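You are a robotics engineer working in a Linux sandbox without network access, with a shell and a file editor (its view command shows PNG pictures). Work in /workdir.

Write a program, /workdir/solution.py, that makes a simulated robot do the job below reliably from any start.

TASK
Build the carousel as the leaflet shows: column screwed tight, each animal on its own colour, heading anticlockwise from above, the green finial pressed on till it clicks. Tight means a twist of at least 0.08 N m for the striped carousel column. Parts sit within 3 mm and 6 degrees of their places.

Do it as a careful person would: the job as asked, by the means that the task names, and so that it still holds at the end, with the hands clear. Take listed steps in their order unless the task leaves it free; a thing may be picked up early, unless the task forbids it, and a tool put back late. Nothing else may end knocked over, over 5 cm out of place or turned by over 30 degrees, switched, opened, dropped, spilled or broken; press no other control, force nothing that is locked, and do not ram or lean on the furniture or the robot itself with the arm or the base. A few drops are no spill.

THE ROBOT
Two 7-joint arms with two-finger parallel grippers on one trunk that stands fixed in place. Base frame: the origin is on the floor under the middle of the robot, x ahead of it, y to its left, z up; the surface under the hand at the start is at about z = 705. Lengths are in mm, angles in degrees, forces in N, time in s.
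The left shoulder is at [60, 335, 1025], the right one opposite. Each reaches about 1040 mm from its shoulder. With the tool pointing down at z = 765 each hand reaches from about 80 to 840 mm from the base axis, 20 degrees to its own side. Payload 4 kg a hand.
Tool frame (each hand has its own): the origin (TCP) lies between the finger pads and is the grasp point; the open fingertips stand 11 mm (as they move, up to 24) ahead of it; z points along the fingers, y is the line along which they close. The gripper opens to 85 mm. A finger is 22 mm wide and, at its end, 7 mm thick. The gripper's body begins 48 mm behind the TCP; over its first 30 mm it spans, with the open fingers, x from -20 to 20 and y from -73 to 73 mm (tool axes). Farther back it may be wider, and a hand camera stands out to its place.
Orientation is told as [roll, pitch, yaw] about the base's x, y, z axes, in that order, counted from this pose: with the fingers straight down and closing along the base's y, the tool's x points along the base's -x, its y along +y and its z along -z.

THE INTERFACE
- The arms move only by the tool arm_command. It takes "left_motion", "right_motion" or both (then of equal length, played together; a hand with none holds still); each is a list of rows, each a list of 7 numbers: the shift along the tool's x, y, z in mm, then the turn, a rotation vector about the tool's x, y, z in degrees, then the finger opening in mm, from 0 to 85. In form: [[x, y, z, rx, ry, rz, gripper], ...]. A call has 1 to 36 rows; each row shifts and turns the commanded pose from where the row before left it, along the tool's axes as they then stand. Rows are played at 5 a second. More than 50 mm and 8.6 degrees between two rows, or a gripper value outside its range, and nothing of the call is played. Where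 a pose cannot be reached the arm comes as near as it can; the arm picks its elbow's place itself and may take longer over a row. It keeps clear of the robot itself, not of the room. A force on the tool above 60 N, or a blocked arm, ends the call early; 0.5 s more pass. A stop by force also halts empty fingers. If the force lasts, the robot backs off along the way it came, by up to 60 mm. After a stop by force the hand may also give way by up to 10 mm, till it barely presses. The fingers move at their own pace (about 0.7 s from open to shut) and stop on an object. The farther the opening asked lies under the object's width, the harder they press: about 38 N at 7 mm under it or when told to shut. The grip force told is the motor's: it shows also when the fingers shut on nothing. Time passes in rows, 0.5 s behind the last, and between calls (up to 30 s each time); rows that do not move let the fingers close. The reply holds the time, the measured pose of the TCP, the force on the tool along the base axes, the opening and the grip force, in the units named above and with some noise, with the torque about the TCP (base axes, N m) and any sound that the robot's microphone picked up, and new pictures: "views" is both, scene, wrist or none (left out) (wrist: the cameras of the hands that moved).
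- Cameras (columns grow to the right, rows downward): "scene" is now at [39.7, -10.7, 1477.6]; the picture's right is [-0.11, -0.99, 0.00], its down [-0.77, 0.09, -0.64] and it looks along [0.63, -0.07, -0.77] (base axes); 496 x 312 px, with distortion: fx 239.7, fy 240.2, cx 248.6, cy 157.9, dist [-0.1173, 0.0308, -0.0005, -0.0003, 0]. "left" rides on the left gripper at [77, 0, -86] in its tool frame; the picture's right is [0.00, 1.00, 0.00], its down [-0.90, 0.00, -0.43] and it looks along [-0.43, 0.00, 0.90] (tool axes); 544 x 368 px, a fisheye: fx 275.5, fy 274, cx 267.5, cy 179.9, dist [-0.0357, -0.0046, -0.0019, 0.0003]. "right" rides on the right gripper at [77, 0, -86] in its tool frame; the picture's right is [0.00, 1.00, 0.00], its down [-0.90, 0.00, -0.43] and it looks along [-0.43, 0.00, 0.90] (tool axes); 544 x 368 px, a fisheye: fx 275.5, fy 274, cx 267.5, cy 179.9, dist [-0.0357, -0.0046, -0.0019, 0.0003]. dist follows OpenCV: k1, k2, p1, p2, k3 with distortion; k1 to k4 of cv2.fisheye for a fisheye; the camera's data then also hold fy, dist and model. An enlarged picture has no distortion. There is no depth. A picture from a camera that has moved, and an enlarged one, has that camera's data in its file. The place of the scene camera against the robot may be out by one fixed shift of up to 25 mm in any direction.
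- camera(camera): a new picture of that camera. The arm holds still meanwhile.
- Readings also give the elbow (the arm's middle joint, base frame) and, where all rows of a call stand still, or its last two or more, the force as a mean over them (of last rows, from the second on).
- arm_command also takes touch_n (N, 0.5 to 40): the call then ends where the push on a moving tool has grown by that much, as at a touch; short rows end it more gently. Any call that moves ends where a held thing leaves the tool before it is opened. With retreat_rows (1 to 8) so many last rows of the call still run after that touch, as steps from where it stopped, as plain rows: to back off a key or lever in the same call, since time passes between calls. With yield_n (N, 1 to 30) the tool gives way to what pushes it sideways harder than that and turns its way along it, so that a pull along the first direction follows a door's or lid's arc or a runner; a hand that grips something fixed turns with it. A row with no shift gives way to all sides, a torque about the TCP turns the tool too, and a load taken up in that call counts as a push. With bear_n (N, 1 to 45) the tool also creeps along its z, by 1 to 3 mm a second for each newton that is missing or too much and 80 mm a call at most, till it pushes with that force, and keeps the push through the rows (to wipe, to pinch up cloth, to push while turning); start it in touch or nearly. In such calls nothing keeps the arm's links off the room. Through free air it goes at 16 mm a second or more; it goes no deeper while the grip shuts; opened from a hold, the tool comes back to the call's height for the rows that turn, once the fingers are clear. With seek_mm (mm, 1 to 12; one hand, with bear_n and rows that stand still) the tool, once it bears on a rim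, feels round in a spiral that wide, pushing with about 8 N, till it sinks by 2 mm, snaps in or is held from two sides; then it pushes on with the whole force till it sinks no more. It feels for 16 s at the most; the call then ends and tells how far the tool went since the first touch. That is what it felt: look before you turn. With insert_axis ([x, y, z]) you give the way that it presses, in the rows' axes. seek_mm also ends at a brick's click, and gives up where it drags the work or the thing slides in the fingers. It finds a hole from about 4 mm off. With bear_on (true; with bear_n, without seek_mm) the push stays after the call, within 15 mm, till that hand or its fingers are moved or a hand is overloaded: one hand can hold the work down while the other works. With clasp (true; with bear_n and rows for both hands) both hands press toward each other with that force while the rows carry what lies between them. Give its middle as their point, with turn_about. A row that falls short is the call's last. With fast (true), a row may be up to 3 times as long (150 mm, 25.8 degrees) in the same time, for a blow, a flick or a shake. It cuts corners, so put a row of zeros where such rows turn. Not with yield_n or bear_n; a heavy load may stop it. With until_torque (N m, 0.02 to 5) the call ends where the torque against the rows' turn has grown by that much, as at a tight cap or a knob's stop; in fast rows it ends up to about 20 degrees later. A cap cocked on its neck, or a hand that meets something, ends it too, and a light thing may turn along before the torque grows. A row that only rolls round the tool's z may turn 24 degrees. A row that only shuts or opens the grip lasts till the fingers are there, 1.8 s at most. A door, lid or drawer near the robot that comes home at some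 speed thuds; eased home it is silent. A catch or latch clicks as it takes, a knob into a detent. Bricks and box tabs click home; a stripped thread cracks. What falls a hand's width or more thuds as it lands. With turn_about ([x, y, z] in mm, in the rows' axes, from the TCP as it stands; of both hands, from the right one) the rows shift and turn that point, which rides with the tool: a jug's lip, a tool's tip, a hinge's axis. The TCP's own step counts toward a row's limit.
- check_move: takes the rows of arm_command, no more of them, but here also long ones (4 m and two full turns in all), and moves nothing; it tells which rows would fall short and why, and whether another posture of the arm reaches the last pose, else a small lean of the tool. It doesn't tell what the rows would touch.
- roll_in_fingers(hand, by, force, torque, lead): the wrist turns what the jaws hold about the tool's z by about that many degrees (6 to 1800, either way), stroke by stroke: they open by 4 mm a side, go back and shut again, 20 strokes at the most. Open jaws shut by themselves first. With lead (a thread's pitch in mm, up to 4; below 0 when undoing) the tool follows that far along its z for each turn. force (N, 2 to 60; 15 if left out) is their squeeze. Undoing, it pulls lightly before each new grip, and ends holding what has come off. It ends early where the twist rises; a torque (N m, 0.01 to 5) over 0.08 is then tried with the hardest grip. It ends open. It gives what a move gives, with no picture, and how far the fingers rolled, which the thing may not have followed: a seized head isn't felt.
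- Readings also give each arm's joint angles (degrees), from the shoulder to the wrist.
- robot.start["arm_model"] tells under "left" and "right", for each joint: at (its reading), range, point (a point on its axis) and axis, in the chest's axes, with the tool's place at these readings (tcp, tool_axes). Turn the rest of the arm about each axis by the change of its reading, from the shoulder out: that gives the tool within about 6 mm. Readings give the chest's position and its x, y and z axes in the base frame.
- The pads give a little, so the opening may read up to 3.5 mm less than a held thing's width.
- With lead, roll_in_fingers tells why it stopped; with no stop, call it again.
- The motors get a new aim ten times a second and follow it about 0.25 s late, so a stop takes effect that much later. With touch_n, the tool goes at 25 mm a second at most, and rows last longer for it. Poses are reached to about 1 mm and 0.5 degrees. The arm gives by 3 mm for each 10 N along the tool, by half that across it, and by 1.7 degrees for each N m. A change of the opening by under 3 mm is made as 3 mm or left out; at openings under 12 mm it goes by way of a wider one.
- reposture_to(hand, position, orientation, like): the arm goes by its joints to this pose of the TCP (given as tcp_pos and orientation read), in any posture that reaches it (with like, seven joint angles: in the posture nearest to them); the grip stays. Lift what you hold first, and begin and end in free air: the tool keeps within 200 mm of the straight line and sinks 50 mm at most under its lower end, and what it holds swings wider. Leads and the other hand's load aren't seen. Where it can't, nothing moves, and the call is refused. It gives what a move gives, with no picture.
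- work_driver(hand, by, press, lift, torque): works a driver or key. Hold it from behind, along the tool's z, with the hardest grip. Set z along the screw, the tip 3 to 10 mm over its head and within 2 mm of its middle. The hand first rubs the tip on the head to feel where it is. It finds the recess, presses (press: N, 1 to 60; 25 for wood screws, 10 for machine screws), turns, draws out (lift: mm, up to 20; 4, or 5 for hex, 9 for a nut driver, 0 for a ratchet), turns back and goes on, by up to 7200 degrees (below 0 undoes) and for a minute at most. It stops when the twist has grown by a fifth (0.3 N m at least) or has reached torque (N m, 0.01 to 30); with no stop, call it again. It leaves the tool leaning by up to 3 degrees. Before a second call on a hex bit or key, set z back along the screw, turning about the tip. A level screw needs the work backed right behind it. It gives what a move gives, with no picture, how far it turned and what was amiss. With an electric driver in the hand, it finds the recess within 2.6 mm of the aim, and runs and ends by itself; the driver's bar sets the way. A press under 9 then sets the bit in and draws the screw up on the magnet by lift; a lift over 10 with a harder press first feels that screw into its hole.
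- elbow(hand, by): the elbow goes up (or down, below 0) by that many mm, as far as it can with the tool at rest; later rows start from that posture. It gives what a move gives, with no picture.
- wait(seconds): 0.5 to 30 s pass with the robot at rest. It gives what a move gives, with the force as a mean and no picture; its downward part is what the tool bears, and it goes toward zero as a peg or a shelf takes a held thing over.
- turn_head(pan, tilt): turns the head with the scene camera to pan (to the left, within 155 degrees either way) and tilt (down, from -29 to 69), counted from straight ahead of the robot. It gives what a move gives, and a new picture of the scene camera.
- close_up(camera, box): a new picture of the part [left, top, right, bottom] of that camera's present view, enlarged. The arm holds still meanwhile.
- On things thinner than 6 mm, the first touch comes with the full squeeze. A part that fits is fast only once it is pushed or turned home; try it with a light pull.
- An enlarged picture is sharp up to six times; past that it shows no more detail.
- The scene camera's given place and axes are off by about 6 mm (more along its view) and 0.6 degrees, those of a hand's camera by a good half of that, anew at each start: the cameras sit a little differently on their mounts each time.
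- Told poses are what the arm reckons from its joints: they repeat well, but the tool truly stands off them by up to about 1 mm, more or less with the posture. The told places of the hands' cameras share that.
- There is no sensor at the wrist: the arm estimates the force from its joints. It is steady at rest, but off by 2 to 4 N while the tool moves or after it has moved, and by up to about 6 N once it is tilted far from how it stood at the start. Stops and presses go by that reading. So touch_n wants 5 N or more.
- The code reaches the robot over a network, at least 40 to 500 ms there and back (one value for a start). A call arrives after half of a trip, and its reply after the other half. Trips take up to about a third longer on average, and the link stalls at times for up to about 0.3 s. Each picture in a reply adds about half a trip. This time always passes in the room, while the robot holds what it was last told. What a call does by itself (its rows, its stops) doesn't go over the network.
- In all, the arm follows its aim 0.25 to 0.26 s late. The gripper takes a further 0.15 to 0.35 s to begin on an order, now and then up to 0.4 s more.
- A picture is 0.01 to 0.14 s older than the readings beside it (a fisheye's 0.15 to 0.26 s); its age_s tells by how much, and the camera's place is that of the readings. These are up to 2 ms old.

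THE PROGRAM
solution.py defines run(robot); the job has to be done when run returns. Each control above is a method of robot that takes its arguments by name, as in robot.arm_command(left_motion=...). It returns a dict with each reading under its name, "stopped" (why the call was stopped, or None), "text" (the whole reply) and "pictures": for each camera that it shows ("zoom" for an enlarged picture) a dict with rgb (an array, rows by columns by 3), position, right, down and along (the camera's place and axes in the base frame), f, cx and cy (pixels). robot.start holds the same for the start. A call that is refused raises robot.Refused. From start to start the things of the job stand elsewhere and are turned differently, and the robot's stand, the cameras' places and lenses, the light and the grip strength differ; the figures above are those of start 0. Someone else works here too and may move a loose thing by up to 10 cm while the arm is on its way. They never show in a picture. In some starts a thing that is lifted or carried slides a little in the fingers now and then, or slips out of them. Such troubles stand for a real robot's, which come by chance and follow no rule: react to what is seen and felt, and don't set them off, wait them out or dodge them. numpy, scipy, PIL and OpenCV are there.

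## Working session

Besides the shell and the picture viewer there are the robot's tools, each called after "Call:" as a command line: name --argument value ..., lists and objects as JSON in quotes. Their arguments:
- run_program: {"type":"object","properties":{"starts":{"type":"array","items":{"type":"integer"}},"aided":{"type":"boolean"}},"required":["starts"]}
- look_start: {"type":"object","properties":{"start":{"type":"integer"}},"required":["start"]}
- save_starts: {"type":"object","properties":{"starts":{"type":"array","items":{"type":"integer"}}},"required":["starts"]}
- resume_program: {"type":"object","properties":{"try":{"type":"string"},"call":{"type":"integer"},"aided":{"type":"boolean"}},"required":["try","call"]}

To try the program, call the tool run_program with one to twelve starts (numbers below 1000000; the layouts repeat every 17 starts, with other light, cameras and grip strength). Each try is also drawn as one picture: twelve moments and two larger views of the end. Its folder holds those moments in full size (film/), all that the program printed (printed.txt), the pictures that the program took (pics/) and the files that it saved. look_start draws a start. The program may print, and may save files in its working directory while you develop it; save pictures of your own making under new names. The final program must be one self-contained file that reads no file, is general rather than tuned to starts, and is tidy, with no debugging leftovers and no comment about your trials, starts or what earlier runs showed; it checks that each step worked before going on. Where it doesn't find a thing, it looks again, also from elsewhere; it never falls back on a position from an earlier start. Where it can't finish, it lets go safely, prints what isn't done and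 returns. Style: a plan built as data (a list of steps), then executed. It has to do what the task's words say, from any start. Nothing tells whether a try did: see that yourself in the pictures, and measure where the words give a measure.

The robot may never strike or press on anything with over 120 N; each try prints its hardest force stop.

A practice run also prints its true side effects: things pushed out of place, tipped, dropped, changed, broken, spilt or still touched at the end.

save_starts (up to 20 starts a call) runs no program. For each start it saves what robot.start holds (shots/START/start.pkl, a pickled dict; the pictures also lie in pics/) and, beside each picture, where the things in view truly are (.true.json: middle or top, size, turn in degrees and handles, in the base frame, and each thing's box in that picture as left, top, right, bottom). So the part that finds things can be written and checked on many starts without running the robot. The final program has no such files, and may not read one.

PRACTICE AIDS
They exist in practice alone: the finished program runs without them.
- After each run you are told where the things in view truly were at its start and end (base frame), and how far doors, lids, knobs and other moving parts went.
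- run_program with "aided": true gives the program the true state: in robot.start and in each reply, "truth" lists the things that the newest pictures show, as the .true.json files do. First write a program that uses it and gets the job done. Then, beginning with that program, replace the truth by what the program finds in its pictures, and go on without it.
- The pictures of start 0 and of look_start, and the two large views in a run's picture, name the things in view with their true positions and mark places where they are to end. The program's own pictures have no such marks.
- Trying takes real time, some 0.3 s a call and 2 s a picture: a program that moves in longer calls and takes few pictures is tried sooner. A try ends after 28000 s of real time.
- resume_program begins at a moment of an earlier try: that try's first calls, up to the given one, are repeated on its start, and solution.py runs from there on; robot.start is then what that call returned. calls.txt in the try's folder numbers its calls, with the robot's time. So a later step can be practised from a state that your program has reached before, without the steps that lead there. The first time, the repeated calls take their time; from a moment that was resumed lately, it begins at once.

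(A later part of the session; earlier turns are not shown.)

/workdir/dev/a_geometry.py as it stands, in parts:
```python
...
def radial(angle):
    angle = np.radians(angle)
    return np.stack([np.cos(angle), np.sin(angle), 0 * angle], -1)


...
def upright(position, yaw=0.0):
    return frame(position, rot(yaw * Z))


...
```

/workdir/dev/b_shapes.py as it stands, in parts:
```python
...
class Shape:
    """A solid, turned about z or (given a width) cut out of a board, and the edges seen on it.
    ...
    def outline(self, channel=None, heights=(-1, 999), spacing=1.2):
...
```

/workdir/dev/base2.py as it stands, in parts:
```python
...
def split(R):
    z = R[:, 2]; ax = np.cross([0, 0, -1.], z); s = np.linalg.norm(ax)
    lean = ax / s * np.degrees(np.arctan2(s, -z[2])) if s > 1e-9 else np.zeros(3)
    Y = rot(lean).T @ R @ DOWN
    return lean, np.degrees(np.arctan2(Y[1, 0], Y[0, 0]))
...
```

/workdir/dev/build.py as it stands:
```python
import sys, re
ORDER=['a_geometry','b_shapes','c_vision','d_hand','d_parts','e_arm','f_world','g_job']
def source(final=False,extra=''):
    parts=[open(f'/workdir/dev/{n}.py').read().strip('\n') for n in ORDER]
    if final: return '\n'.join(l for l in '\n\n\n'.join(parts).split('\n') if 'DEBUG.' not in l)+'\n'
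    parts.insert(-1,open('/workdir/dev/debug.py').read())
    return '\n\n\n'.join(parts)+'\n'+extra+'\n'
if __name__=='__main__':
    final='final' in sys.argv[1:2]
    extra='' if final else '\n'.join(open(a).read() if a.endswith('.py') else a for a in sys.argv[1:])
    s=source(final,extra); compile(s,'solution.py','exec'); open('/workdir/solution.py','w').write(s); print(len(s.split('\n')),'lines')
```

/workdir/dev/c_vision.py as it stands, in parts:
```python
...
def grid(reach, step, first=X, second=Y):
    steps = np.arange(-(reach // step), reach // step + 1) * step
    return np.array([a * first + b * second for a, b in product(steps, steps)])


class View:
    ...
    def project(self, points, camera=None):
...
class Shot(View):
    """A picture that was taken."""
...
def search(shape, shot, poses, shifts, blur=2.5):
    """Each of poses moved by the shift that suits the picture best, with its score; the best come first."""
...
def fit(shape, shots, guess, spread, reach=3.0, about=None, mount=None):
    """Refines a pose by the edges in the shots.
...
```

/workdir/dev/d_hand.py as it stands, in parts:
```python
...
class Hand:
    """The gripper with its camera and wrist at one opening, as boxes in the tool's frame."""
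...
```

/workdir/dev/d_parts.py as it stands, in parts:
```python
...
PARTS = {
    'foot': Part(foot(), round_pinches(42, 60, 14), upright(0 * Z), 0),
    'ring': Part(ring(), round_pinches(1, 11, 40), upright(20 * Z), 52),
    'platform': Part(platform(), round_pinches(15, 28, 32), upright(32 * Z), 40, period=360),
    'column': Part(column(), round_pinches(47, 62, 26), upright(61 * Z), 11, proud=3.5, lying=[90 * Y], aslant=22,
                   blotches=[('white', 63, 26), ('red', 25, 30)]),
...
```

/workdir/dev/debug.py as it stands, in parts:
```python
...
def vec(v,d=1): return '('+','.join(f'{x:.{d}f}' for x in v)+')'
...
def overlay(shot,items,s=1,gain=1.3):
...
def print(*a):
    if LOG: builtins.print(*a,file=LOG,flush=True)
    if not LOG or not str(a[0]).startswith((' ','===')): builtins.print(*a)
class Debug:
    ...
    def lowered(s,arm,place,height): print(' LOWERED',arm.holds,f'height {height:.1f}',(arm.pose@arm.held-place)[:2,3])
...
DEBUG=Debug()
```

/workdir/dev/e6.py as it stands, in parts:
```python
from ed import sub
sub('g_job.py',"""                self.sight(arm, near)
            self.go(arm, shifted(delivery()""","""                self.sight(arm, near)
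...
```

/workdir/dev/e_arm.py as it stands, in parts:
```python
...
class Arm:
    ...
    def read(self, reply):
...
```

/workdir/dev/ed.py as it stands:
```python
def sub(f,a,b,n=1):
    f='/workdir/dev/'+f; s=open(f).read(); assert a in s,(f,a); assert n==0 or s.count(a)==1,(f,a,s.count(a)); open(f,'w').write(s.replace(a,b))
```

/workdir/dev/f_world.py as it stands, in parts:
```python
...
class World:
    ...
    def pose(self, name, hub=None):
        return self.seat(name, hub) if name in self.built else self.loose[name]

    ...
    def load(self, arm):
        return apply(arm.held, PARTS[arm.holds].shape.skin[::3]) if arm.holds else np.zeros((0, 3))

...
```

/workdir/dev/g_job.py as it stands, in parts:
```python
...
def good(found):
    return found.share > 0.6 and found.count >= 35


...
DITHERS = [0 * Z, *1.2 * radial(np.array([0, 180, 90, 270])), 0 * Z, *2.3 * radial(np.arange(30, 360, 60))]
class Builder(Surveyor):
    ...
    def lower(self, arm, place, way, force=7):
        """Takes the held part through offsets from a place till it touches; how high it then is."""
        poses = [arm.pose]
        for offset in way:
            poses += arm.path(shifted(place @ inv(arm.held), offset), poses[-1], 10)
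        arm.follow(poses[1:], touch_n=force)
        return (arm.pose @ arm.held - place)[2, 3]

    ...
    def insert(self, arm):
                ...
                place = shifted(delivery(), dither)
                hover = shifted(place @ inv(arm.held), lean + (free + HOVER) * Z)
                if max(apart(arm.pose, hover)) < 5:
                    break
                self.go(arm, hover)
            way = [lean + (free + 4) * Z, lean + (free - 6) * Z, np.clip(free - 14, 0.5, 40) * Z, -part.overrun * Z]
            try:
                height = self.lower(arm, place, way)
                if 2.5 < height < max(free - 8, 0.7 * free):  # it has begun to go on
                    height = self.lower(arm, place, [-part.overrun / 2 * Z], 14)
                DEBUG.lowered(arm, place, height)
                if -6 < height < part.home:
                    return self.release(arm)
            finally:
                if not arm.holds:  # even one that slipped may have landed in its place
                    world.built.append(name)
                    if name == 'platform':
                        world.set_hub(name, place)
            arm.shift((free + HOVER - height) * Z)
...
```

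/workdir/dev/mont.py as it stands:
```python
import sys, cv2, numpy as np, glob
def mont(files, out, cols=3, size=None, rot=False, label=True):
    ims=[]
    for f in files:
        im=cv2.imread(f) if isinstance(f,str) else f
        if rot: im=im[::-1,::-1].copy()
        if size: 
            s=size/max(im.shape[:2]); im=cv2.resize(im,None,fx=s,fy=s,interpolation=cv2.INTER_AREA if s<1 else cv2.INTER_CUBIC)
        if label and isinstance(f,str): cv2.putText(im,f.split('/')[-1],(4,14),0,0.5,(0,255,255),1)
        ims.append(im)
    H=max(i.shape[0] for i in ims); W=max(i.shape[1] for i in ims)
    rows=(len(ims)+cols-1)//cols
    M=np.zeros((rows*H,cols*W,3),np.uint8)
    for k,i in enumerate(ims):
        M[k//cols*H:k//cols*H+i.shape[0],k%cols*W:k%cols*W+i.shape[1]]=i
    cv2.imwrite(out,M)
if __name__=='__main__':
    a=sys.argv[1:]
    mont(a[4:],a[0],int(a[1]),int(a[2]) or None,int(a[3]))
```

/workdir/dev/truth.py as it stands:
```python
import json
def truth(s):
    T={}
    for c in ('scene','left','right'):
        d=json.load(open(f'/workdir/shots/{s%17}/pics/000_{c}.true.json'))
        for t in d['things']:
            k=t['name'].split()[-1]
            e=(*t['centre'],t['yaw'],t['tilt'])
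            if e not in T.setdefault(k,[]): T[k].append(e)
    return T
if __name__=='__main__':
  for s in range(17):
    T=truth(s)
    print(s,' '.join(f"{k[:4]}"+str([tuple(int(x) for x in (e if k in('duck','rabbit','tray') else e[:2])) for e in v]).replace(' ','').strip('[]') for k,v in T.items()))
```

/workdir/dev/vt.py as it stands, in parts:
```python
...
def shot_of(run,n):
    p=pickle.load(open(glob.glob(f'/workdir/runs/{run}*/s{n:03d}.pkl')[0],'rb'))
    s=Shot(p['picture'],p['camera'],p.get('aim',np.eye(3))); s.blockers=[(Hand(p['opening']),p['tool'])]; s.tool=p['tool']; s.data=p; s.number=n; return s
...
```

```bash
cd /workdir/dev; python3 - <<'E'
import cv2,numpy as np
fs=['../runs/023_start10/f178_canopy.jpg','../runs/023_start10/f180_finial.jpg','../runs/023_start10/f179_finial.jpg']
ims=[cv2.resize(cv2.imread(f),(520,520)) for f in fs]
cv2.imwrite('../tmp/m.jpg',np.hstack(ims))
E
cat vt.py
```

```text
import sys, glob, pickle, time, os; sys.path.insert(0,'/workdir/dev'); os.chdir('/workdir/dev')
from build import source
from mont import mont
from truth import truth
exec(source())
def shot_of(run,n):
    p=pickle.load(open(glob.glob(f'/workdir/runs/{run}*/s{n:03d}.pkl')[0],'rb'))
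    s=Shot(p['picture'],p['camera'],p.get('aim',np.eye(3))); s.blockers=[(Hand(p['opening']),p['tool'])]; s.tool=p['tool']; s.data=p; s.number=n; return s
def bgr(s,k=1,gain=1.3): return overlay(s,[],k,gain)
```

View /workdir/tmp/m.jpg

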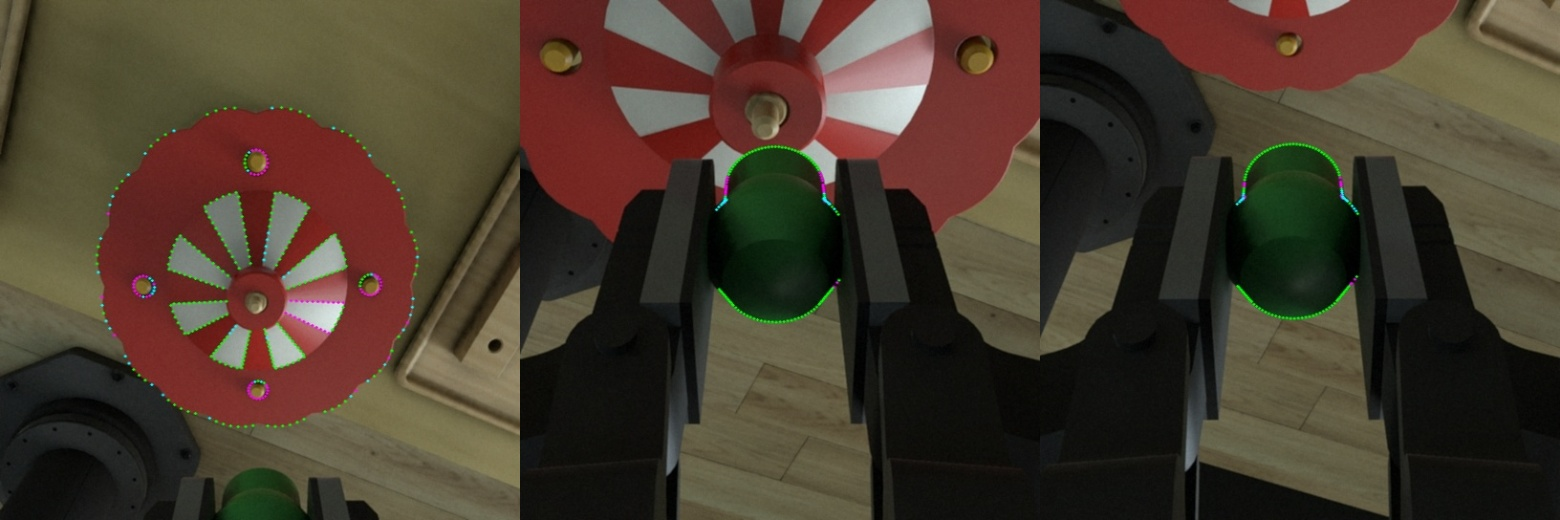

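```bash
cd /workdir/dev; sed -n 1,118p b_shapes.py
```

```text
# -------------------------------------------------------------------------------------------- shapes

# Colours as log(red / green), log(blue / green), which shade and brightness hardly change.
PAINTS = {'red': (1.05, -0.25), 'pink': (0.5, 0.08), 'orange': (0.57, -0.88), 'yellow': (0.24, -1.15),
          'green': (-0.55, -0.65), 'teal': (-0.8, -0.1), 'blue': (-0.5, 0.38), 'white': (0.03, -0.07),
          'wood': (0.19, -0.4), 'amber': (0.34, -0.85)}
CHANNELS = list(PAINTS) + ['light', 'tray', 'stripe']


def stroke(corners, spacing, closed=True):
    """Points along a line through corners, with their tangents."""
    corners = np.asarray(corners, float)
    points, tangents = [], []
    for a, b in zip(corners, np.roll(corners, -1, 0) if closed else corners[1:]):
        count = max(1, round(norm(b - a) / spacing))
        points.append(a + np.outer((np.arange(count) + 0.5) / count, b - a))
        tangents.append(np.tile(unit(b - a), (count, 1)))
    return np.vstack(points), np.vstack(tangents)


def arc(centre, radius, start=0, end=360, spacing=1.5):
    count = max(8, round(abs(np.radians(end - start)) * radius / spacing))
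    return np.asarray(centre, float) + radius * radial(np.linspace(start, end, count + 1))


class Shape:
    """A solid, turned about z or (given a width) cut out of a board, and the edges seen on it.

    The section is listed anticlockwise as (radius or x, z).  An edge sample holds its place, its tangent,
    the way to its coloured side, and the normals of the faces that meet there.
    """
    GRID, MARGIN = 0.25, 30

    def __init__(self, section, paint, width=None):
        self.section, self.paint, self.width = np.array(section, float), paint, width
        whole = self.section if width else np.vstack([self.section, self.section[::-1] * [-1, 1]])
        self.corner = whole.min(0) - self.MARGIN
        size = np.ceil((np.ptp(whole, axis=0) + 2 * self.MARGIN) / self.GRID).astype(int)
        solid = np.zeros(size[::-1], np.uint8)
        cv2.fillPoly(solid, [np.round((whole - self.corner) / self.GRID).astype(np.int32)], 1)
        outer, inner = (cv2.distanceTransform(mask, cv2.DIST_L2, 5) for mask in (1 - solid, solid))
        self.field = (outer - inner) * self.GRID
        line = np.vstack([self.section, stroke(self.section, 4)[0]])
        if width:
            self.skin = np.vstack([np.insert(line, 1, y, 1) for y in np.linspace(-width / 2, width / 2, 5)])
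        else:
            self.skin = np.vstack([arc(z * Z, r, spacing=max(3, r / 6)) for r, z in line if r > 0])
        self.centre = (self.skin.min(0) + self.skin.max(0)) / 2
        self.radius = norm(self.skin - self.centre, axis=1).max()
        self.edges, self.channels, self.drawn = np.zeros((0, 5, 3)), np.zeros(0, int), np.zeros(0, bool)

    def distance(self, points):
        """The signed distance from the solid, up to about MARGIN."""
        across = points[..., 0] if self.width else np.hypot(points[..., 0], points[..., 1])
        i, j = (np.clip(np.round((v - self.corner[k]) / self.GRID), 0, self.field.shape[1 - k] - 1).astype(int)
                for k, v in enumerate((across, points[..., 2])))
        return np.maximum(self.field[j, i], abs(points[..., 1]) - self.width / 2) if self.width else self.field[j, i]

    def crossed(self, points, eye, margin=-0.5, beyond=1):
        """Whether the solid lies in front of each point as seen from an eye, and whether behind it."""
        sight = unit(eye - points)
        nearest = np.einsum('ij,ij->i', self.centre - points, sight)
        near = norm(points + nearest[:, None] * sight - self.centre, axis=1) < self.radius
        steps = nearest[near] + np.arange(-self.radius, self.radius, 2.0)[:, None]
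        inside = self.distance(points[near] + steps[..., None] * sight[near]) < margin
        result = np.zeros((2, len(points)), bool)
        result[:, near] = (inside & (steps > beyond)).any(0), (inside & (steps < -beyond)).any(0)
        return result

    def hides(self, points, eye):
        return self.crossed(points, eye, 0.7, 4)[0]

    def add(self, channel, points, tangents, first, second=None):
        """With two normals an edge counts where it is on the outline; with one it is drawn on that face."""
        inward = np.cross(first, tangents) if second is None else -(first + second)
        edges = np.stack(np.broadcast_arrays(points, tangents, unit(inward), first,
                                             first if second is None else second), -2).reshape(-1, 5, 3)
        self.edges = np.vstack([self.edges, edges])
        self.channels = np.append(self.channels, np.full(len(edges), CHANNELS.index(channel)))
        self.drawn = np.append(self.drawn, np.full(len(edges), second is None))

    def draw(self, channel, corners, normal=Z, spacing=1.5):
        """A line on a face, with the channel high on its left."""
        self.add(channel, *stroke(corners, spacing, closed=False), normal)
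        return self

    def outline(self, channel=None, heights=(-1, 999), spacing=1.2):
        channel = channel or self.paint
        corners = np.insert(self.section, 1, 0, 1)
        sides = unit(np.roll(corners, -1, 0) - corners)
        normals = np.cross(Y, sides)
        for k, (corner, normal, before) in enumerate(zip(corners, normals, np.roll(normals, 1, 0))):
            points, tangents = stroke([corner, corners[(k + 1) % len(corners)]], spacing, closed=False)
            keep = (points[:, 2] >= heights[0]) & (points[:, 2] <= heights[1])
            convex = before @ sides[k] < -1e-3 and heights[0] <= corner[2] <= heights[1]
            if self.width:
                for side in (-Y, Y):
                    self.add(channel, points + side * self.width / 2, tangents, side, normal)
                if convex:
                    ends = [corner - Y * self.width / 2, corner + Y * self.width / 2]
                    self.add(channel, *stroke(ends, spacing, closed=False), before, normal)
                continue
            for angle in np.arange(0, 360, 4) if abs(normal[0]) > 1e-3 and points[0, 0] > 0 else []:
                turn, back, on = (rot((angle + d) * Z) for d in (0, -2, 2))
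                self.add(channel, points[keep] @ turn.T, tangents[keep] @ turn.T, back @ normal, on @ normal)
            if convex and corner[0] > 0:
                out = arc([0, 0, 0], corner[0], spacing=spacing)[:-1] / corner[0]
                self.add(channel, corner[0] * out + corner[2] * Z, np.cross(Z, out),
                         before[0] * out + before[2] * Z, normal[0] * out + normal[2] * Z)
        return self


def board(length, width, height, paint='wood'):
    return Shape([(-length / 2, 0), (length / 2, 0), (length / 2, height), (-length / 2, height)], paint, width)


class Rim(Shape):
    """The wall round a tray."""
```

```bash
cd /workdir/dev; cat > t22.py <<'E'
exec(open('/workdir/dev/vt.py').read())
import re
SP=Shape([(0,0),(4.5,0),(4.5,1),(3,1),(3,9),(0,9)],'wood').outline(spacing=0.4)
ims=[]
for f in sorted(glob.glob('../runs/02[0-3]*/log.txt')):
    run=f.split('/')[2]; L=open(f).read().split('\n'); out=[]
    for i,l in enumerate(L):
        if l.startswith(' LOWERED finial'):
            j=max(k for k in range(i) if L[k].startswith(' FIT finial held'))
            n=int(re.search(r'\[(\d+)\]',L[j]).group(1)); s=shot_of(run+'/',n) if False else None
            p=pickle.load(open(f'/workdir/runs/{run}/s{n:03d}.pkl','rb'))
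            s=Shot(p['picture'],p['camera'],p['aim']); s.blockers=[(Hand(p['opening']),p['tool']),(PARTS['finial'].shape,p['tool']@p['held'])]
            seat=p['world']['hub']@upright(161.5*Z)
            g=search(SP,s,[seat],grid(4,0.7),blur=1)[0][1]
            r=fit(SP,[s],g,[1.5,1.5,0.2,0.1,0.1,1],1.5)
            k=len(out); res=np.array(list(map(float,re.search(r'\[(.*)\]',l).group(1).split())))
            at=seat[:2,3]+DITHERS[k%12][:2]+res
            A=p['tool'][:2,:2]
            out.append(f"h{l.split()[3]} sp{vec((r.pose-seat)[:2,3]@A)} {r.share:.2f}/{r.count} miss{vec((at-r.pose[:2,3])@A)}")
            if k==0:
                im=overlay(s,[(SP,r.pose)],2); u=(s.project(r.pose[:3,3])*2).astype(int); ims.append(cv2.copyMakeBorder(im,150,150,150,150,0)[u[1]+50:u[1]+290,u[0]+30:u[0]+270])
    print(run,*out,sep='\n   ')
cv2.imwrite('../tmp/m.jpg',np.vstack([np.hstack(ims[:5]),np.hstack(ims[5:10])]))
E
python3 t22.py
```

```text
Traceback (most recent call last):
  File "/workdir/dev/t22.py", line 22, in <module>
    print(run,*out,sep='\n   ')
    ~~~~~^^^^^^^^^^^^^^^^^^^^^^
TypeError: print() got an unexpected keyword argument 'sep'
```

```bash
cd /workdir/dev; sed -i "s/print(run,\*out,sep='\\\\n   ')/print(run+'\\\\n   '+'\\\\n   '.join(out))/" t22.py; python3 t22.py
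```

```text
020_start1
   h4.2 sp(0.6,-0.6) 0.81/96 miss(-0.2,0.4)
   h5.7 sp(0.8,-0.8) 0.88/105 miss(1.1,2.4)
   h1.0 sp(0.4,-0.4) 0.87/103 miss(-1.9,-0.7)
020_start2
   
020_start3
   h-0.1 sp(0.1,0.2) 0.93/110 miss(-0.3,0.0)
020_start4
   h5.1 sp(0.5,0.1) 0.84/99 miss(0.1,0.1)
   h6.0 sp(0.5,-0.2) 0.81/91 miss(2.3,1.1)
   h3.6 sp(0.6,-0.3) 0.83/98 miss(-1.8,-0.7)
   h4.4 sp(0.7,0.3) 0.82/97 miss(0.1,-2.3)
   h3.1 sp(0.9,-0.0) 0.81/95 miss(-1.8,1.3)
   h4.1 sp(0.6,0.3) 0.80/86 miss(-0.7,-0.2)
   h5.3 sp(0.1,0.1) 0.80/79 miss(5.0,-0.4)
   h4.7 sp(0.8,0.2) 0.80/86 miss(2.0,-4.2)
   h3.4 sp(0.5,0.2) 0.79/93 miss(-2.4,-1.8)
   h0.9 sp(0.3,-0.1) 0.78/91 miss(-2.8,0.6)
021_start4
   
022_start2
   h5.5 sp(-0.3,-0.1) 0.80/87 miss(0.5,-0.1)
   h6.9 sp(-0.1,0.3) 0.77/84 miss(2.2,0.5)
   h4.9 sp(0.2,-0.1) 0.85/101 miss(-0.4,-0.4)
   h4.9 sp(0.2,-0.2) 0.79/93 miss(0.1,-0.1)
   h6.4 sp(-0.2,-0.2) 0.80/94 miss(0.1,1.5)
   h0.6 sp(0.1,-0.3) 0.80/95 miss(-0.2,0.1)
022_start5
   h0.6 sp(1.1,0.5) 0.80/94 miss(-1.1,-0.9)
022_start6
   h4.8 sp(-0.5,-0.5) 0.82/85 miss(0.6,1.1)
   h5.3 sp(-0.7,-0.5) 0.84/83 miss(2.4,-0.4)
   h3.4 sp(-0.6,-0.6) 0.80/82 miss(-0.4,0.4)
   h-1.1 sp(-0.4,0.2) 0.80/85 miss(-0.3,-1.4)
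023_start10
   h5.2 sp(0.7,-1.1) 0.76/91 miss(-0.5,0.8)
   h5.9 sp(0.7,-1.5) 0.75/89 miss(0.2,2.1)
   h4.7 sp(0.3,-1.2) 0.76/91 miss(-0.4,0.7)
   h4.5 sp(0.4,-1.2) 0.85/99 miss(0.1,0.3)
   h5.9 sp(0.4,-1.2) 0.77/92 miss(-0.3,2.1)
   h5.0 sp(0.7,-1.3) 0.76/90 miss(-0.6,0.5)
   h5.8 sp(0.4,-0.9) 0.80/87 miss(1.6,0.1)
   h4.7 sp(0.6,-1.2) 0.82/91 miss(0.4,-0.5)
   h-0.5 sp(0.6,-1.0) 0.81/97 miss(-1.9,-1.3)
023_start12
   h4.2 sp(0.9,-0.4) 0.73/86 miss(-0.3,0.3)
   h4.7 sp(0.6,-0.5) 0.75/88 miss(0.3,0.9)
   h0.6 sp(0.4,-0.4) 0.75/91 miss(-0.8,0.5)
023_start13
   h0.0 sp(1.5,-0.0) 0.81/96 miss(-1.3,0.1)
023_start7
   h0.7 sp(0.3,0.3) 0.77/75 miss(-0.8,-0.1)
```

View /workdir/tmp/m.jpg

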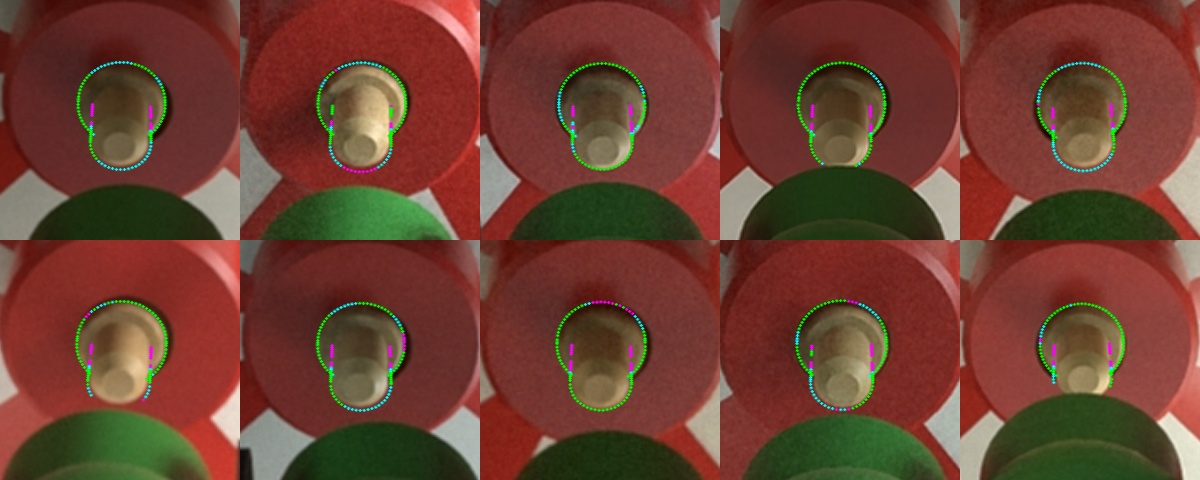

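```bash
cd /workdir/dev; cat resume.py x6.py; python3 - <<'E'
from ed import sub
sub('g_job.py',"found.share > 0.6 and","found.share > 0.5 and")
sub('g_job.py',"""                if 2.5 < height < max(free - 8, 0.7 * free):  # it has begun to go on
                    height = self.lower(arm, place, [-part.overrun / 2 * Z], 14)
""","""                if 2.5 < height < max(free - 8, min(free, 6.2)):  # it has begun to go on, and is wriggled down
                    DEBUG.lowered(arm, place, height)
                    way = 1.3 * radial(np.arange(0, 450, 60)) + np.outer(np.linspace(height, max(height - 3, 1), 8), Z)
                    height = self.lower(arm, place, [*way, -part.overrun / 2 * Z], 14)
""")
E
python3 resume.py 023_start10 24
```

```text
"""python3 resume.py RUN STEP ["extra"] -> solution.py that goes on from that step; prints the call to resume at"""
import sys, glob, pickle, base64, re, numpy as np
from build import source
run, step = sys.argv[1], int(sys.argv[2])
folder = glob.glob(f'/workdir/runs/{run}*')[0]
st = pickle.load(open(f'{folder}/state{step:02d}.pkl', 'rb'))
for a in st['arms']:
    a['lens'] = {k: v for k, v in a['lens'].items() if k != 'rgb'}
extra = f'''
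import base64
_st = pickle.loads(base64.b64decode({base64.b64encode(pickle.dumps(st))!r}))
_init = Builder.__init__
def _resumed(self, robot):
    class Stub: pass
    stub = Stub(); stub.start = robot.arm_command(left_motion=[[0]*6+[_st['arms'][0]['gap']]], right_motion=[[0]*6+[_st['arms'][1]['gap']]], views='wrist')
    _init(self, stub)
    for arm, a in zip(self.arms, _st['arms']):
        arm.robot, arm.correction, arm.gap, arm.told_mount = robot, a['correction'], a['gap'], a['told_mount']
    w = self.world; w.loose, w.built, w.hub, w.trays = _st['loose'], _st['built'], _st['hub'], _st['trays']
Builder.__init__ = _resumed
DEBUG.first = {step}; del PLAN[:{step}]
''' + '\n'.join(open(a).read() if a.endswith('.py') else a for a in sys.argv[3:])
line = [l for l in open(f'{folder}/log.txt') if l.startswith(f'=== STEP {step} ')][0]
call = int(re.search(r'call (\d+)', line)[1])
extra += f'\nDEBUG.calls = {call + 1}\n'
s = source(False, extra); compile(s, 'solution.py', 'exec'); open('/workdir/solution.py', 'w').write(s)
print(folder, 'call', call)
_follow=Arm.follow
def follow(arm,poses,**o):
    if len(poses)>12 and arm.opening<12 and not arm.holds and not o:
        for k in range(0,len(poses),3):
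            _follow(arm,poses[k:k+3]); s=arm.shot()
            T={t['name'].split()[-1]:t for t in DEBUG.truth}
            print(' ST',k,*[f"{n} {vec(T[n]['centre'])} y{T[n]['yaw']:.0f} t{T[n]['tilt']}" for n in ('foot','platform','column') if n in T],vec(arm.torque,2))
            cv2.imwrite(f'st{k:02d}.jpg',overlay(s,[]))
        raise SystemExit
    return _follow(arm,poses,**o)
Arm.follow=follow
/workdir/runs/023_start10 call 475
```

Call:
resume_program --try "023_start10" --call 475 --aided true

```text
start 10: the program ran to its end; ended at 947 s after 29 calls; force stops 0; side effects: none; picture: runs/024_start10/film.png
truly, at the start (base frame, mm): carousel foot middle [654.0, -120.0, 741.0], turned -125.0 degrees; wooden spacer ring middle [801.0, 100.0, 717.0], turned -89.0 degrees; carousel platform middle [749.0, 250.0, 725.0], turned -69.0 degrees; carousel pole middle [660.0, -295.0, 761.0], turned -90.0 degrees; carousel pole middle [710.0, -295.0, 761.0], turned -90.0 degrees; carousel pole middle [760.0, -295.0, 761.0], turned -90.0 degrees; carousel pole middle [810.0, -295.0, 761.0], turned -90.0 degrees; carousel dog middle [631.0, 282.0, 732.0], turned -81.0 degrees; carousel duck middle [647.0, -384.0, 731.0], turned 85.0 degrees; carousel fish middle [635.0, 168.0, 729.0], turned -101.0 degrees; carousel rabbit middle [718.0, -583.0, 727.0], turned 11.0 degrees; carousel canopy middle [765.0, -445.0, 730.0], turned -80.0 degrees; striped carousel column middle [721.0, 99.0, 765.0], turned -89.0 degrees; carousel finial middle [646.0, 90.0, 724.0], turned -89.0 degrees; wooden play tray middle [735.0, -400.0, 718.0], turned -90.0 degrees; wooden play tray middle [720.0, 199.0, 712.0], turned -89.0 degrees
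truly, at the end (base frame, mm): carousel foot middle [656.0, -122.0, 741.0], turned -132.0 degrees; carousel platform middle [656.0, -122.0, 751.0], turned -112.0 degrees; carousel pole middle [677.0, -171.0, 790.0], turned -25.0 degrees; carousel pole middle [607.0, -143.0, 790.0], turned -20.0 degrees; carousel dog middle [677.0, -170.0, 772.0], turned 24.0 degrees; carousel duck middle [705.0, -101.0, 771.0], turned 114.0 degrees; carousel fish middle [635.0, -74.0, 769.0], turned -155.0 degrees; carousel rabbit middle [608.0, -143.0, 773.0], turned -69.0 degrees; carousel canopy middle [656.0, -123.0, 847.0], turned -21.0 degrees; striped carousel column middle [656.0, -122.0, 820.0], turned -111.0 degrees; carousel finial middle [656.0, -122.0, 880.0], turned -123.0 degrees
truly, parts that move: top grey drawer slides from 0 (shut) to 296 (open) mm: 0 at the start, 0 to 0 on the way, 0 at the end; left birch drawer slides from 0 (shut) to 304 (open) mm: 0 at the start, 0 to 0 on the way, 0 at the end; middle birch drawer slides from 0 (shut) to 304 (open) mm: 0 at the start, 0 to 0 on the way, 0 at the end
The carousel is built.
```

```bash
cd /workdir/dev; grep -A40 "FIT finial held" ../runs/024_start10/log.txt | cut -c1-175 | head -40
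```

```text
 FIT finial held [4] (641.4,-128.7,992.1) y-36.0 t(-0.0,0.1) 0.95 122  T d(-1.6,0.3,-0.3) y-125 t0
  in hand change (-0.3,0.6,-0.4) (0.0,0.2,0.0)
   #487 t920 r 9 (657.2,-124.2,926.3) y-156 l0 F(-0,-0,2) M0.04 o22.4 q79,10
 FIT finial held [5] (656.7,-124.0,897.1) y-36.5 t(-0.3,0.0) 0.86 113  T d(-1.3,0.1,-0.3) y-126 t0
  in hand change (0.1,-0.2,0.0) (-0.2,-0.1,-0.0)
   #489 t923 r 5 (655.9,-123.2,902.3) y-156 l1 F(-1,0,7) M0.18 o22.4 q75,11 touch_n=7
 LOWERED finial height 4.6 [-0.3   0.74]
   #490 t926 r 9 (655.8,-123.5,896.9) y-156 l0 F(-0,1,6) M0.14 o22.4 q75,11 touch_n=14
 LOWERED finial height -0.8 [-0.58  0.59]
   #491 t927 r 1 (655.9,-123.8,897.0) y-156 l0 F(1,1,4) M0.15 o22.4 q75,11
   #492 t928 r 1 (655.8,-125.0,895.9) y-156 l0 F(1,-1,2) M0.11 o32.8 q75,11
   #493 t930 r 2 (656.0,-125.0,926.3) y-156 l0 F(1,-1,2) M0.13 o32.8 q79,11
 FIT canopy seated [6] (655.7,-123.1,828.3) y-66.4 t(-0.0,-0.0) 0.78 256  T d(-0.3,-0.1,0.3) y-21 t0
 FIT finial seated [7] (655.0,-122.8,867.4) y-65.0 t(-0.3,-0.3) 0.98 168  T d(-1.1,-0.8,-1.0) y-123 t0
=== STEP 25 the finial pressed home call 495 t 930 cpu 6
   #496 t934 r 8 (656.0,-123.4,948.0) y-165 l0 F(1,-1,2) M0.16 o32.8 q83,2
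 FIT canopy seated [8] (655.9,-123.2,828.4) y-66.4 t(-0.0,-0.0) 0.79 271  T d(-0.1,-0.1,0.4) y-21 t0
   #498 t937 r 7 (655.3,-123.0,937.6) y-165 l0 F(1,-0,-0) M0.19 o0.0 q81,2
   #499 t939 r 5 (656.8,-123.0,919.4) y-165 l0 F(0,-0,5) M0.11 o0.0 q78,2 touch_n=6
   #500 t940 r 1 (657.0,-122.8,918.6) y-165 l0 F(-1,-2,7) M0.09 o0.0 q79,2 heard: snap
   #501 t941 r 2 (656.2,-123.6,958.3) y-165 l0 F(-1,-1,-0) M0.07 o0.0 q85,2
 FIT canopy seated [9] (655.9,-123.3,828.4) y-66.4 t(-0.0,-0.0) 0.81 261  T d(-0.1,-0.3,0.4) y-21 t0
 FIT finial seated [10] (655.3,-122.7,866.8) y-65.9 t(-0.3,-0.1) 0.94 138  T d(-0.7,-0.6,0.4) y-123 t0
=== STEP 26 the hands clear call 503 t 941 cpu 7
   #504 t947 r 17 (369.9,-518.9,979.1) y160 l0 F(0,-1,1) M0.22 o0.0 q62,20
The carousel is built.
```

```bash
cd /workdir/dev; grep -A48 "STEP 25" ../runs/022_start2/log.txt | cut -c1-135 | awk 'NR<14 || NR>32'; grep -A24 "STEP 25" ../runs/022_start6/log.txt | cut -c1-135
```

```text
=== STEP 25 the finial pressed home call 544 t 1084 cpu 130
   #545 t1091 r 17 (370.9,-520.0,981.3) y160 l0 F(-1,-1,1) M0.08 o33.1 q62,5
   #546 t1096 l 21 (542.2,-108.3,947.9) y135 l0 F(-0,-0,0) M-0.04 o68.6 q92,18
 FIT canopy seated [204] (543.1,-107.9,828.1) y-149.0 t(-0.0,-0.0) 0.82 296  T d(0.1,0.1,0.1) y-14 t0
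   #548 t1100 l 7 (543.0,-107.7,938.4) y135 l0 F(-0,0,0) M0.0 o0.0 q91,18
   #549 t1103 l 5 (544.1,-107.6,918.9) y135 l0 F(-0,-0,1) M-0.15 o0.0 q88,19 touch_n=6 stopped in row 5 (left hand): the force on the t
   #550 t1104 l 1 (543.6,-107.4,918.9) y135 l0 F(0,0,3) M-0.16 o0.0 q87,19
   #551 t1105 l 1 (543.7,-107.5,918.9) y135 l0 F(-0,0,4) M-0.17 o0.0 q87,19
   #552 t1106 l 1 (543.8,-107.5,918.8) y135 l0 F(-1,0,5) M-0.16 o0.0 q87,19
   #553 t1108 l 1 (544.1,-107.6,918.7) y135 l0 F(-1,1,8) M-0.17 o0.0 q87,19
   #554 t1109 l 1 (543.9,-107.6,918.7) y135 l1 F(-0,0,9) M-0.18 o0.0 q87,20
   #555 t1110 l 1 (544.3,-108.0,918.5) y135 l1 F(-1,1,12) M-0.14 o0.0 q87,20
   #556 t1111 l 1 (544.2,-108.5,918.2) y135 l1 F(-1,0,12) M-0.15 o0.0 q87,20
   #576 t1134 l 1 (546.3,-109.5,917.2) y135 l2 F(-6,5,49) M-0.17 o0.0 q84,20
   #577 t1136 l 1 (546.9,-109.8,917.3) y135 l2 F(-6,5,51) M-0.08 o0.0 q84,20
   #578 t1137 l 2 (544.4,-108.7,921.4) y135 l0 F(-0,0,-1) M-0.07 o0.0 q88,18 heard: snap
 FIT canopy seated [205] (543.4,-108.6,828.1) y-148.9 t(-0.0,0.0) 0.86 260  T d(0.4,0.4,0.1) y-14 t0
 FIT finial seated [206] (542.2,-107.9,865.5) y-148.6 t(-0.1,-0.1) 0.97 91  T d(-0.8,1.2,-0.9) y-129 t0
=== STEP 26 the hands clear call 580 t 1137 cpu 131
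   #581 t1144 l 22 (369.8,519.3,982.2) y-160 l0 F(-0,0,-1) M0.07 o0.0 q68,39
The carousel is built.
=== STEP 25 the finial pressed home call 536 t 823 cpu 115
   #537 t829 l 21 (371.5,519.8,982.3) y-160 l0 F(-0,1,1) M-0.22 o33.1 q65,-6
   #538 t833 r 19 (614.2,-22.8,947.9) y-150 l0 F(0,1,-1) M0.08 o36.1 q83,6
 FIT canopy seated [196] (614.7,-22.5,828.2) y172.3 t(-0.0,0.0) 0.83 277  T d(0.7,0.5,0.2) y-53 t0
   #540 t836 r 7 (615.2,-22.7,938.7) y-150 l0 F(0,1,0) M0.08 o0.0 q81,6
   #541 t838 r 5 (614.5,-22.5,919.0) y-150 l0 F(1,1,2) M0.09 o0.0 q78,6 touch_n=6 stopped in row 5 (right hand): the force on the tool 
   #542 t839 r 1 (614.6,-22.4,918.9) y-150 l0 F(0,1,4) M0.1 o0.0 q78,6
   #543 t840 r 1 (614.7,-22.3,918.9) y-150 l0 F(0,1,6) M0.09 o0.0 q78,6
   #544 t840 r 1 (615.0,-22.3,918.8) y-150 l0 F(0,1,7) M0.08 o0.0 q78,6
   #545 t841 r 1 (614.9,-22.2,918.5) y-150 l0 F(1,2,8) M0.1 o0.0 q79,5
   #546 t842 r 1 (615.0,-22.0,918.5) y-150 l0 F(0,1,10) M0.08 o0.0 q79,5
   #547 t843 r 1 (615.1,-22.1,918.4) y-150 l0 F(-0,1,13) M0.11 o0.0 q78,5
   #548 t844 r 1 (615.2,-21.9,918.4) y-150 l0 F(-1,0,14) M0.08 o0.0 q78,5
   #549 t844 r 1 (615.6,-22.0,918.3) y-150 l0 F(-1,1,16) M0.09 o0.0 q78,5
   #550 t845 r 1 (615.9,-22.2,918.1) y-150 l0 F(-1,1,18) M0.09 o0.0 q78,5
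   #551 t846 r 1 (615.8,-22.2,917.4) y-150 l1 F(-2,-0,19) M0.14 o0.0 q78,5 heard: snap
   #552 t847 r 2 (615.2,-22.8,948.6) y-150 l0 F(1,1,-0) M0.0 o0.0 q84,5
 FIT canopy seated [197] (615.4,-22.8,828.3) y172.3 t(-0.0,0.0) 0.82 267  T d(1.4,0.2,0.3) y-53 t0
 FIT finial seated [198] (614.3,-22.6,866.0) y172.3 t(0.5,-0.9) 0.96 119  T d(0.1,0.3,-0.4) y-166 t0
=== STEP 26 the hands clear call 554 t 847 cpu 116
   #555 t852 r 19 (371.6,-521.1,978.5) y160 l0 F(1,1,-1) M0.04 o0.0 q63,21
The carousel is built.
```

```bash
cd /workdir/dev; grep -A48 "STEP 25" ../runs/022_start2/log.txt | cut -c1-135 | awk 'NR>=14 && NR<=33' | awk '{print $5,$8}' | tr '\n' ' '; echo; grep -B14 "STEP 25" ../runs/022_start2/log.txt | cut -c1-150; grep -h "heard: snap" ../runs/0[12]*/log.txt | cut -c1-120; tail -8 ../runs/022_start2/calls.txt | cut -c1-260
```

```text
(544.2,-108.7,917.8) F(-1,-0,14) (544.4,-108.9,917.6) F(-1,-0,15) (544.5,-108.9,917.5) F(-2,1,18) (544.6,-109.0,917.5) F(-2,1,19) (544.8,-108.8,917.5) F(-2,1,22) (544.9,-108.8,917.4) F(-2,1,23) (544.9,-108.7,917.4) F(-2,2,25) (544.9,-108.7,917.4) F(-3,2,26) (545.0,-108.8,917.4) F(-3,2,28) (545.0,-108.8,917.3) F(-4,3,30) (545.1,-108.8,917.3) F(-4,3,32) (545.3,-109.0,917.3) F(-4,4,34) (546.0,-109.1,917.2) F(-4,4,35) (546.3,-109.3,917.2) F(-5,4,38) (546.1,-109.3,917.2) F(-5,5,39) (546.3,-109.4,917.2) F(-5,5,42) (546.2,-109.3,917.2) F(-5,4,43) (546.5,-109.5,917.2) F(-6,5,45) (546.5,-109.7,917.3) F(-6,5,46) (546.3,-109.5,917.2) F(-6,5,49) 
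   #534 t1070 r 1 (544.6,-108.8,923.7) y-149 l0 F(1,-0,-1) M0.06 o22.6 q68,-12
   #535 t1073 r 9 (529.7,-115.8,1019.7) y-149 l0 F(1,-1,-1) M0.05 o22.6 q81,-8
 FIT canopy seated [199] (543.1,-107.7,828.4) y-148.9 t(0.0,-0.0) 0.85 329  T d(0.1,0.3,0.4) y-14 t0
 FIT finial held [200] (529.2,-115.7,992.5) y-28.9 t(0.4,0.1) 0.79 105  T d(0.2,0.2,0.1) y-127 t4
  in hand change (-0.1,0.2,-0.3) (0.2,0.2,0.0)
   #538 t1078 r 9 (544.3,-108.1,924.5) y-149 l0 F(-1,-2,-2) M0.1 o22.6 q69,-12
 FIT finial held [201] (543.8,-108.2,897.4) y-28.9 t(-0.0,0.0) 0.74 98  T d(-0.2,-0.2,1.0) y-127 t4
  in hand change (0.0,-0.1,0.1) (-0.0,-0.1,0.0)
   #540 t1081 r 5 (543.3,-107.5,896.2) y-149 l0 F(-1,-0,2) M0.13 o22.6 q65,-13 touch_n=7
 LOWERED finial height 0.6 [-0.17  0.06]
   #541 t1083 r 1 (543.1,-107.8,895.8) y-149 l0 F(-1,-1,1) M0.1 o33.1 q64,-13
   #542 t1084 r 2 (543.2,-107.4,927.8) y-149 l0 F(-0,-2,0) M0.14 o33.1 q69,-12
 FIT canopy seated [202] (543.0,-107.8,828.3) y-148.9 t(0.0,-0.0) 0.81 274  T d(-0.0,0.2,0.3) y-14 t0
 FIT finial seated [203] (541.9,-108.3,867.4) y-149.5 t(0.4,-0.6) 0.95 164  T d(-0.2,-0.4,-1.0) y-129 t0
=== STEP 25 the finial pressed home call 544 t 1084 cpu 130
   #483 t755 r 1 (634.4,-54.2,917.1) y-150 l0 F(-2,-1,14) M0.1 o0.0 q83,21 heard: snap
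   #531 t985 l 1 (695.1,-16.6,917.0) y150 l12 F(-1,1,9) M-0.02 o0.0 q70,0 heard: snap
   #512 t849 l 1 (519.4,-123.2,917.2) y135 l0 F(-2,-1,12) M0.17 o0.0 q80,5 heard: snap
   #485 t839 l 5 (612.0,25.7,897.7) y147 l1 F(-3,1,-5) M0.12 o22.8 q77,19 touch_n=7 heard: snap stopped in row 4 (left h
   #494 t783 r 1 (662.6,-63.2,918.1) y-150 l1 F(-5,-0,16) M0.2 o0.0 q83,12 heard: snap
   #471 t756 l 1 (673.3,52.7,917.4) y150 l1 F(-3,1,18) M-0.06 o0.0 q86,9 heard: snap
   #602 t1168 r 1 (690.2,-154.3,917.3) y-165 l1 F(-4,-2,15) M0.15 o0.0 q81,-3 heard: snap
   #578 t1137 l 2 (544.4,-108.7,921.4) y135 l0 F(-0,0,-1) M-0.07 o0.0 q88,18 heard: snap
   #501 t942 r 1 (639.1,-106.1,917.4) y-165 l1 F(-2,-4,13) M-0.06 o0.0 q75,-5 heard: snap
   #551 t846 r 1 (615.8,-22.2,917.4) y-150 l1 F(-2,-0,19) M0.14 o0.0 q78,5 heard: snap
   #558 t1029 r 1 (656.9,-122.9,918.7) y-165 l0 F(-2,-2,8) M0.05 o0.0 q78,-1 heard: snap
   #468 t745 r 1 (599.6,-111.3,917.2) y-150 l1 F(-2,-2,19) M0.07 o0.0 q-80,-145 heard: snap
   #529 t920 l 1 (674.9,48.1,917.3) y150 l7 F(-3,4,18) M-0.19 o0.0 q76,-8 heard: snap
   #551 t865 r 1 (706.0,-78.7,917.6) y-166 l6 F(-1,-0,9) M0.0 o0.0 q80,-18 heard: snap
   #500 t940 r 1 (657.0,-122.8,918.6) y-165 l0 F(-1,-2,7) M0.09 o0.0 q79,2 heard: snap
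574 1132.0 s arm_command
575 1133.1 s arm_command
576 1134.4 s arm_command
577 1135.5 s arm_command
578 1136.9 s arm_command
579 1137.3 s close_up
580 1138.3 s close_up
581 1144.1 s arm_command
```

```bash
cd /workdir/dev; grep -l "slipped" ../runs/*/log.txt ../runs/*/printed.txt 2>/dev/null; for f in $(grep -l "slipped" ../runs/*/log.txt); do echo $f; grep -B7 "slipped" $f | cut -c1-190 | head -20; done; grep -H "in hand change" ../runs/01[79]*/log.txt ../runs/02*/log.txt | awk -F'[(,)]' '{ if ($2*$2+$3*$3+$4*$4>12 || $6*$6+$7*$7+$8*$8>30) print }' | cut -c9-100
```

```text
../runs/019_start14/log.txt
../runs/020_start4/log.txt
../runs/019_start14/printed.txt
../runs/020_start4/printed.txt
../runs/019_start14/log.txt
 FIT rabbit measured [120] (559.8,155.5,711.3) y-149.6 t(0.1,0.0) 0.94 185  T d(-0.2,0.5,0.6) y-150 t0
 MOVE rabbit left cost 129 width 58 y-55 l34 y63 l34 turn 0 cpu 105
   #373 t638 l 26 (572.3,175.2,792.8) y-55 l34 F(-0,-0,-2) M0.18 o71.2 q66,-73
 FIT rabbit hover [121] (561.0,155.1,711.3) y-150.0 t(0.1,0.0) 0.98 208  T d(1.0,0.0,0.7) y-150 t0
   #375 t641 l 7 (560.3,166.4,747.1) y-55 l34 F(-0,1,-0) M0.26 o71.2 q62,-67 touch_n=9
   #376 t643 l 1 (560.5,166.6,747.4) y-55 l34 F(0,0,-1) M0.08 o58.5 q63,-67
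   #377 t644 l 3 (559.9,166.2,782.5) y-55 l34 F(0,0,-1) M-0.21 o46.8 q64,-70 stopped in row 3 (left hand): the held thing left the tool; the commanded pose is now the measured one
Trouble with the rabbit on its colour: it slipped out of the fingers
../runs/020_start4/log.txt
 MOVE platform left cost 61 width 32+13 y165 l20 y150 l20 turn 0 cpu 23
   #67 t148 l 9 (762.9,193.6,779.5) y165 l20 F(1,-1,0) M-0.06 o44.8 q36,19
 FIT platform hover [38] (770.2,191.4,712.2) y-30.4 t(0.1,0.1) 0.95 468  T d(0.3,0.4,1.2) y-75 t0
   #69 t151 l 5 (763.0,193.2,754.3) y164 l20 F(-1,1,1) M-0.05 o44.8 q34,21 touch_n=9
   #70 t153 l 1 (763.1,193.3,754.5) y164 l20 F(-0,1,0) M-0.14 o32.0 q34,21
   #71 t154 l 3 (762.4,192.8,789.3) y164 l20 F(-0,1,-1) M-0.42 o32.0 q38,21
   #72 t158 l 16 (633.6,-96.6,893.6) y150 l15 F(2,0,1) M-0.31 o0.0 q60,0 stopped in row 15 (left hand): the held thing left the tool; the commanded pose is now the measured one
Trouble with the platform on the ring: it slipped out of the fingers
017_start0/log.txt:  in hand change (-1.6,1.0,-4.5) (-0.1,1.0,-0.0)
017_start0/log.txt:  in hand change (-1.0,0.3,-4.2) (0.0,1.0,0.0)
017_start9/log.txt:  in hand change (-0.4,0.5,-4.2) (0.2,0.6,-0.1)
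017_start9/log.txt:  in hand change (-0.1,-0.7,-4.2) (-0.8,0.3,-0.0)
020_start1/log.txt:  in hand change (-0.6,0.3,-12.9) (-0.0,-0.0,-0.0)
020_start2/log.txt:  in hand change (-7.3,1.3,-20.2) (1.2,5.0,-0.4)
020_start4/log.txt:  in hand change (0.4,0.3,3.6) (0.2,-0.4,0.3)
```

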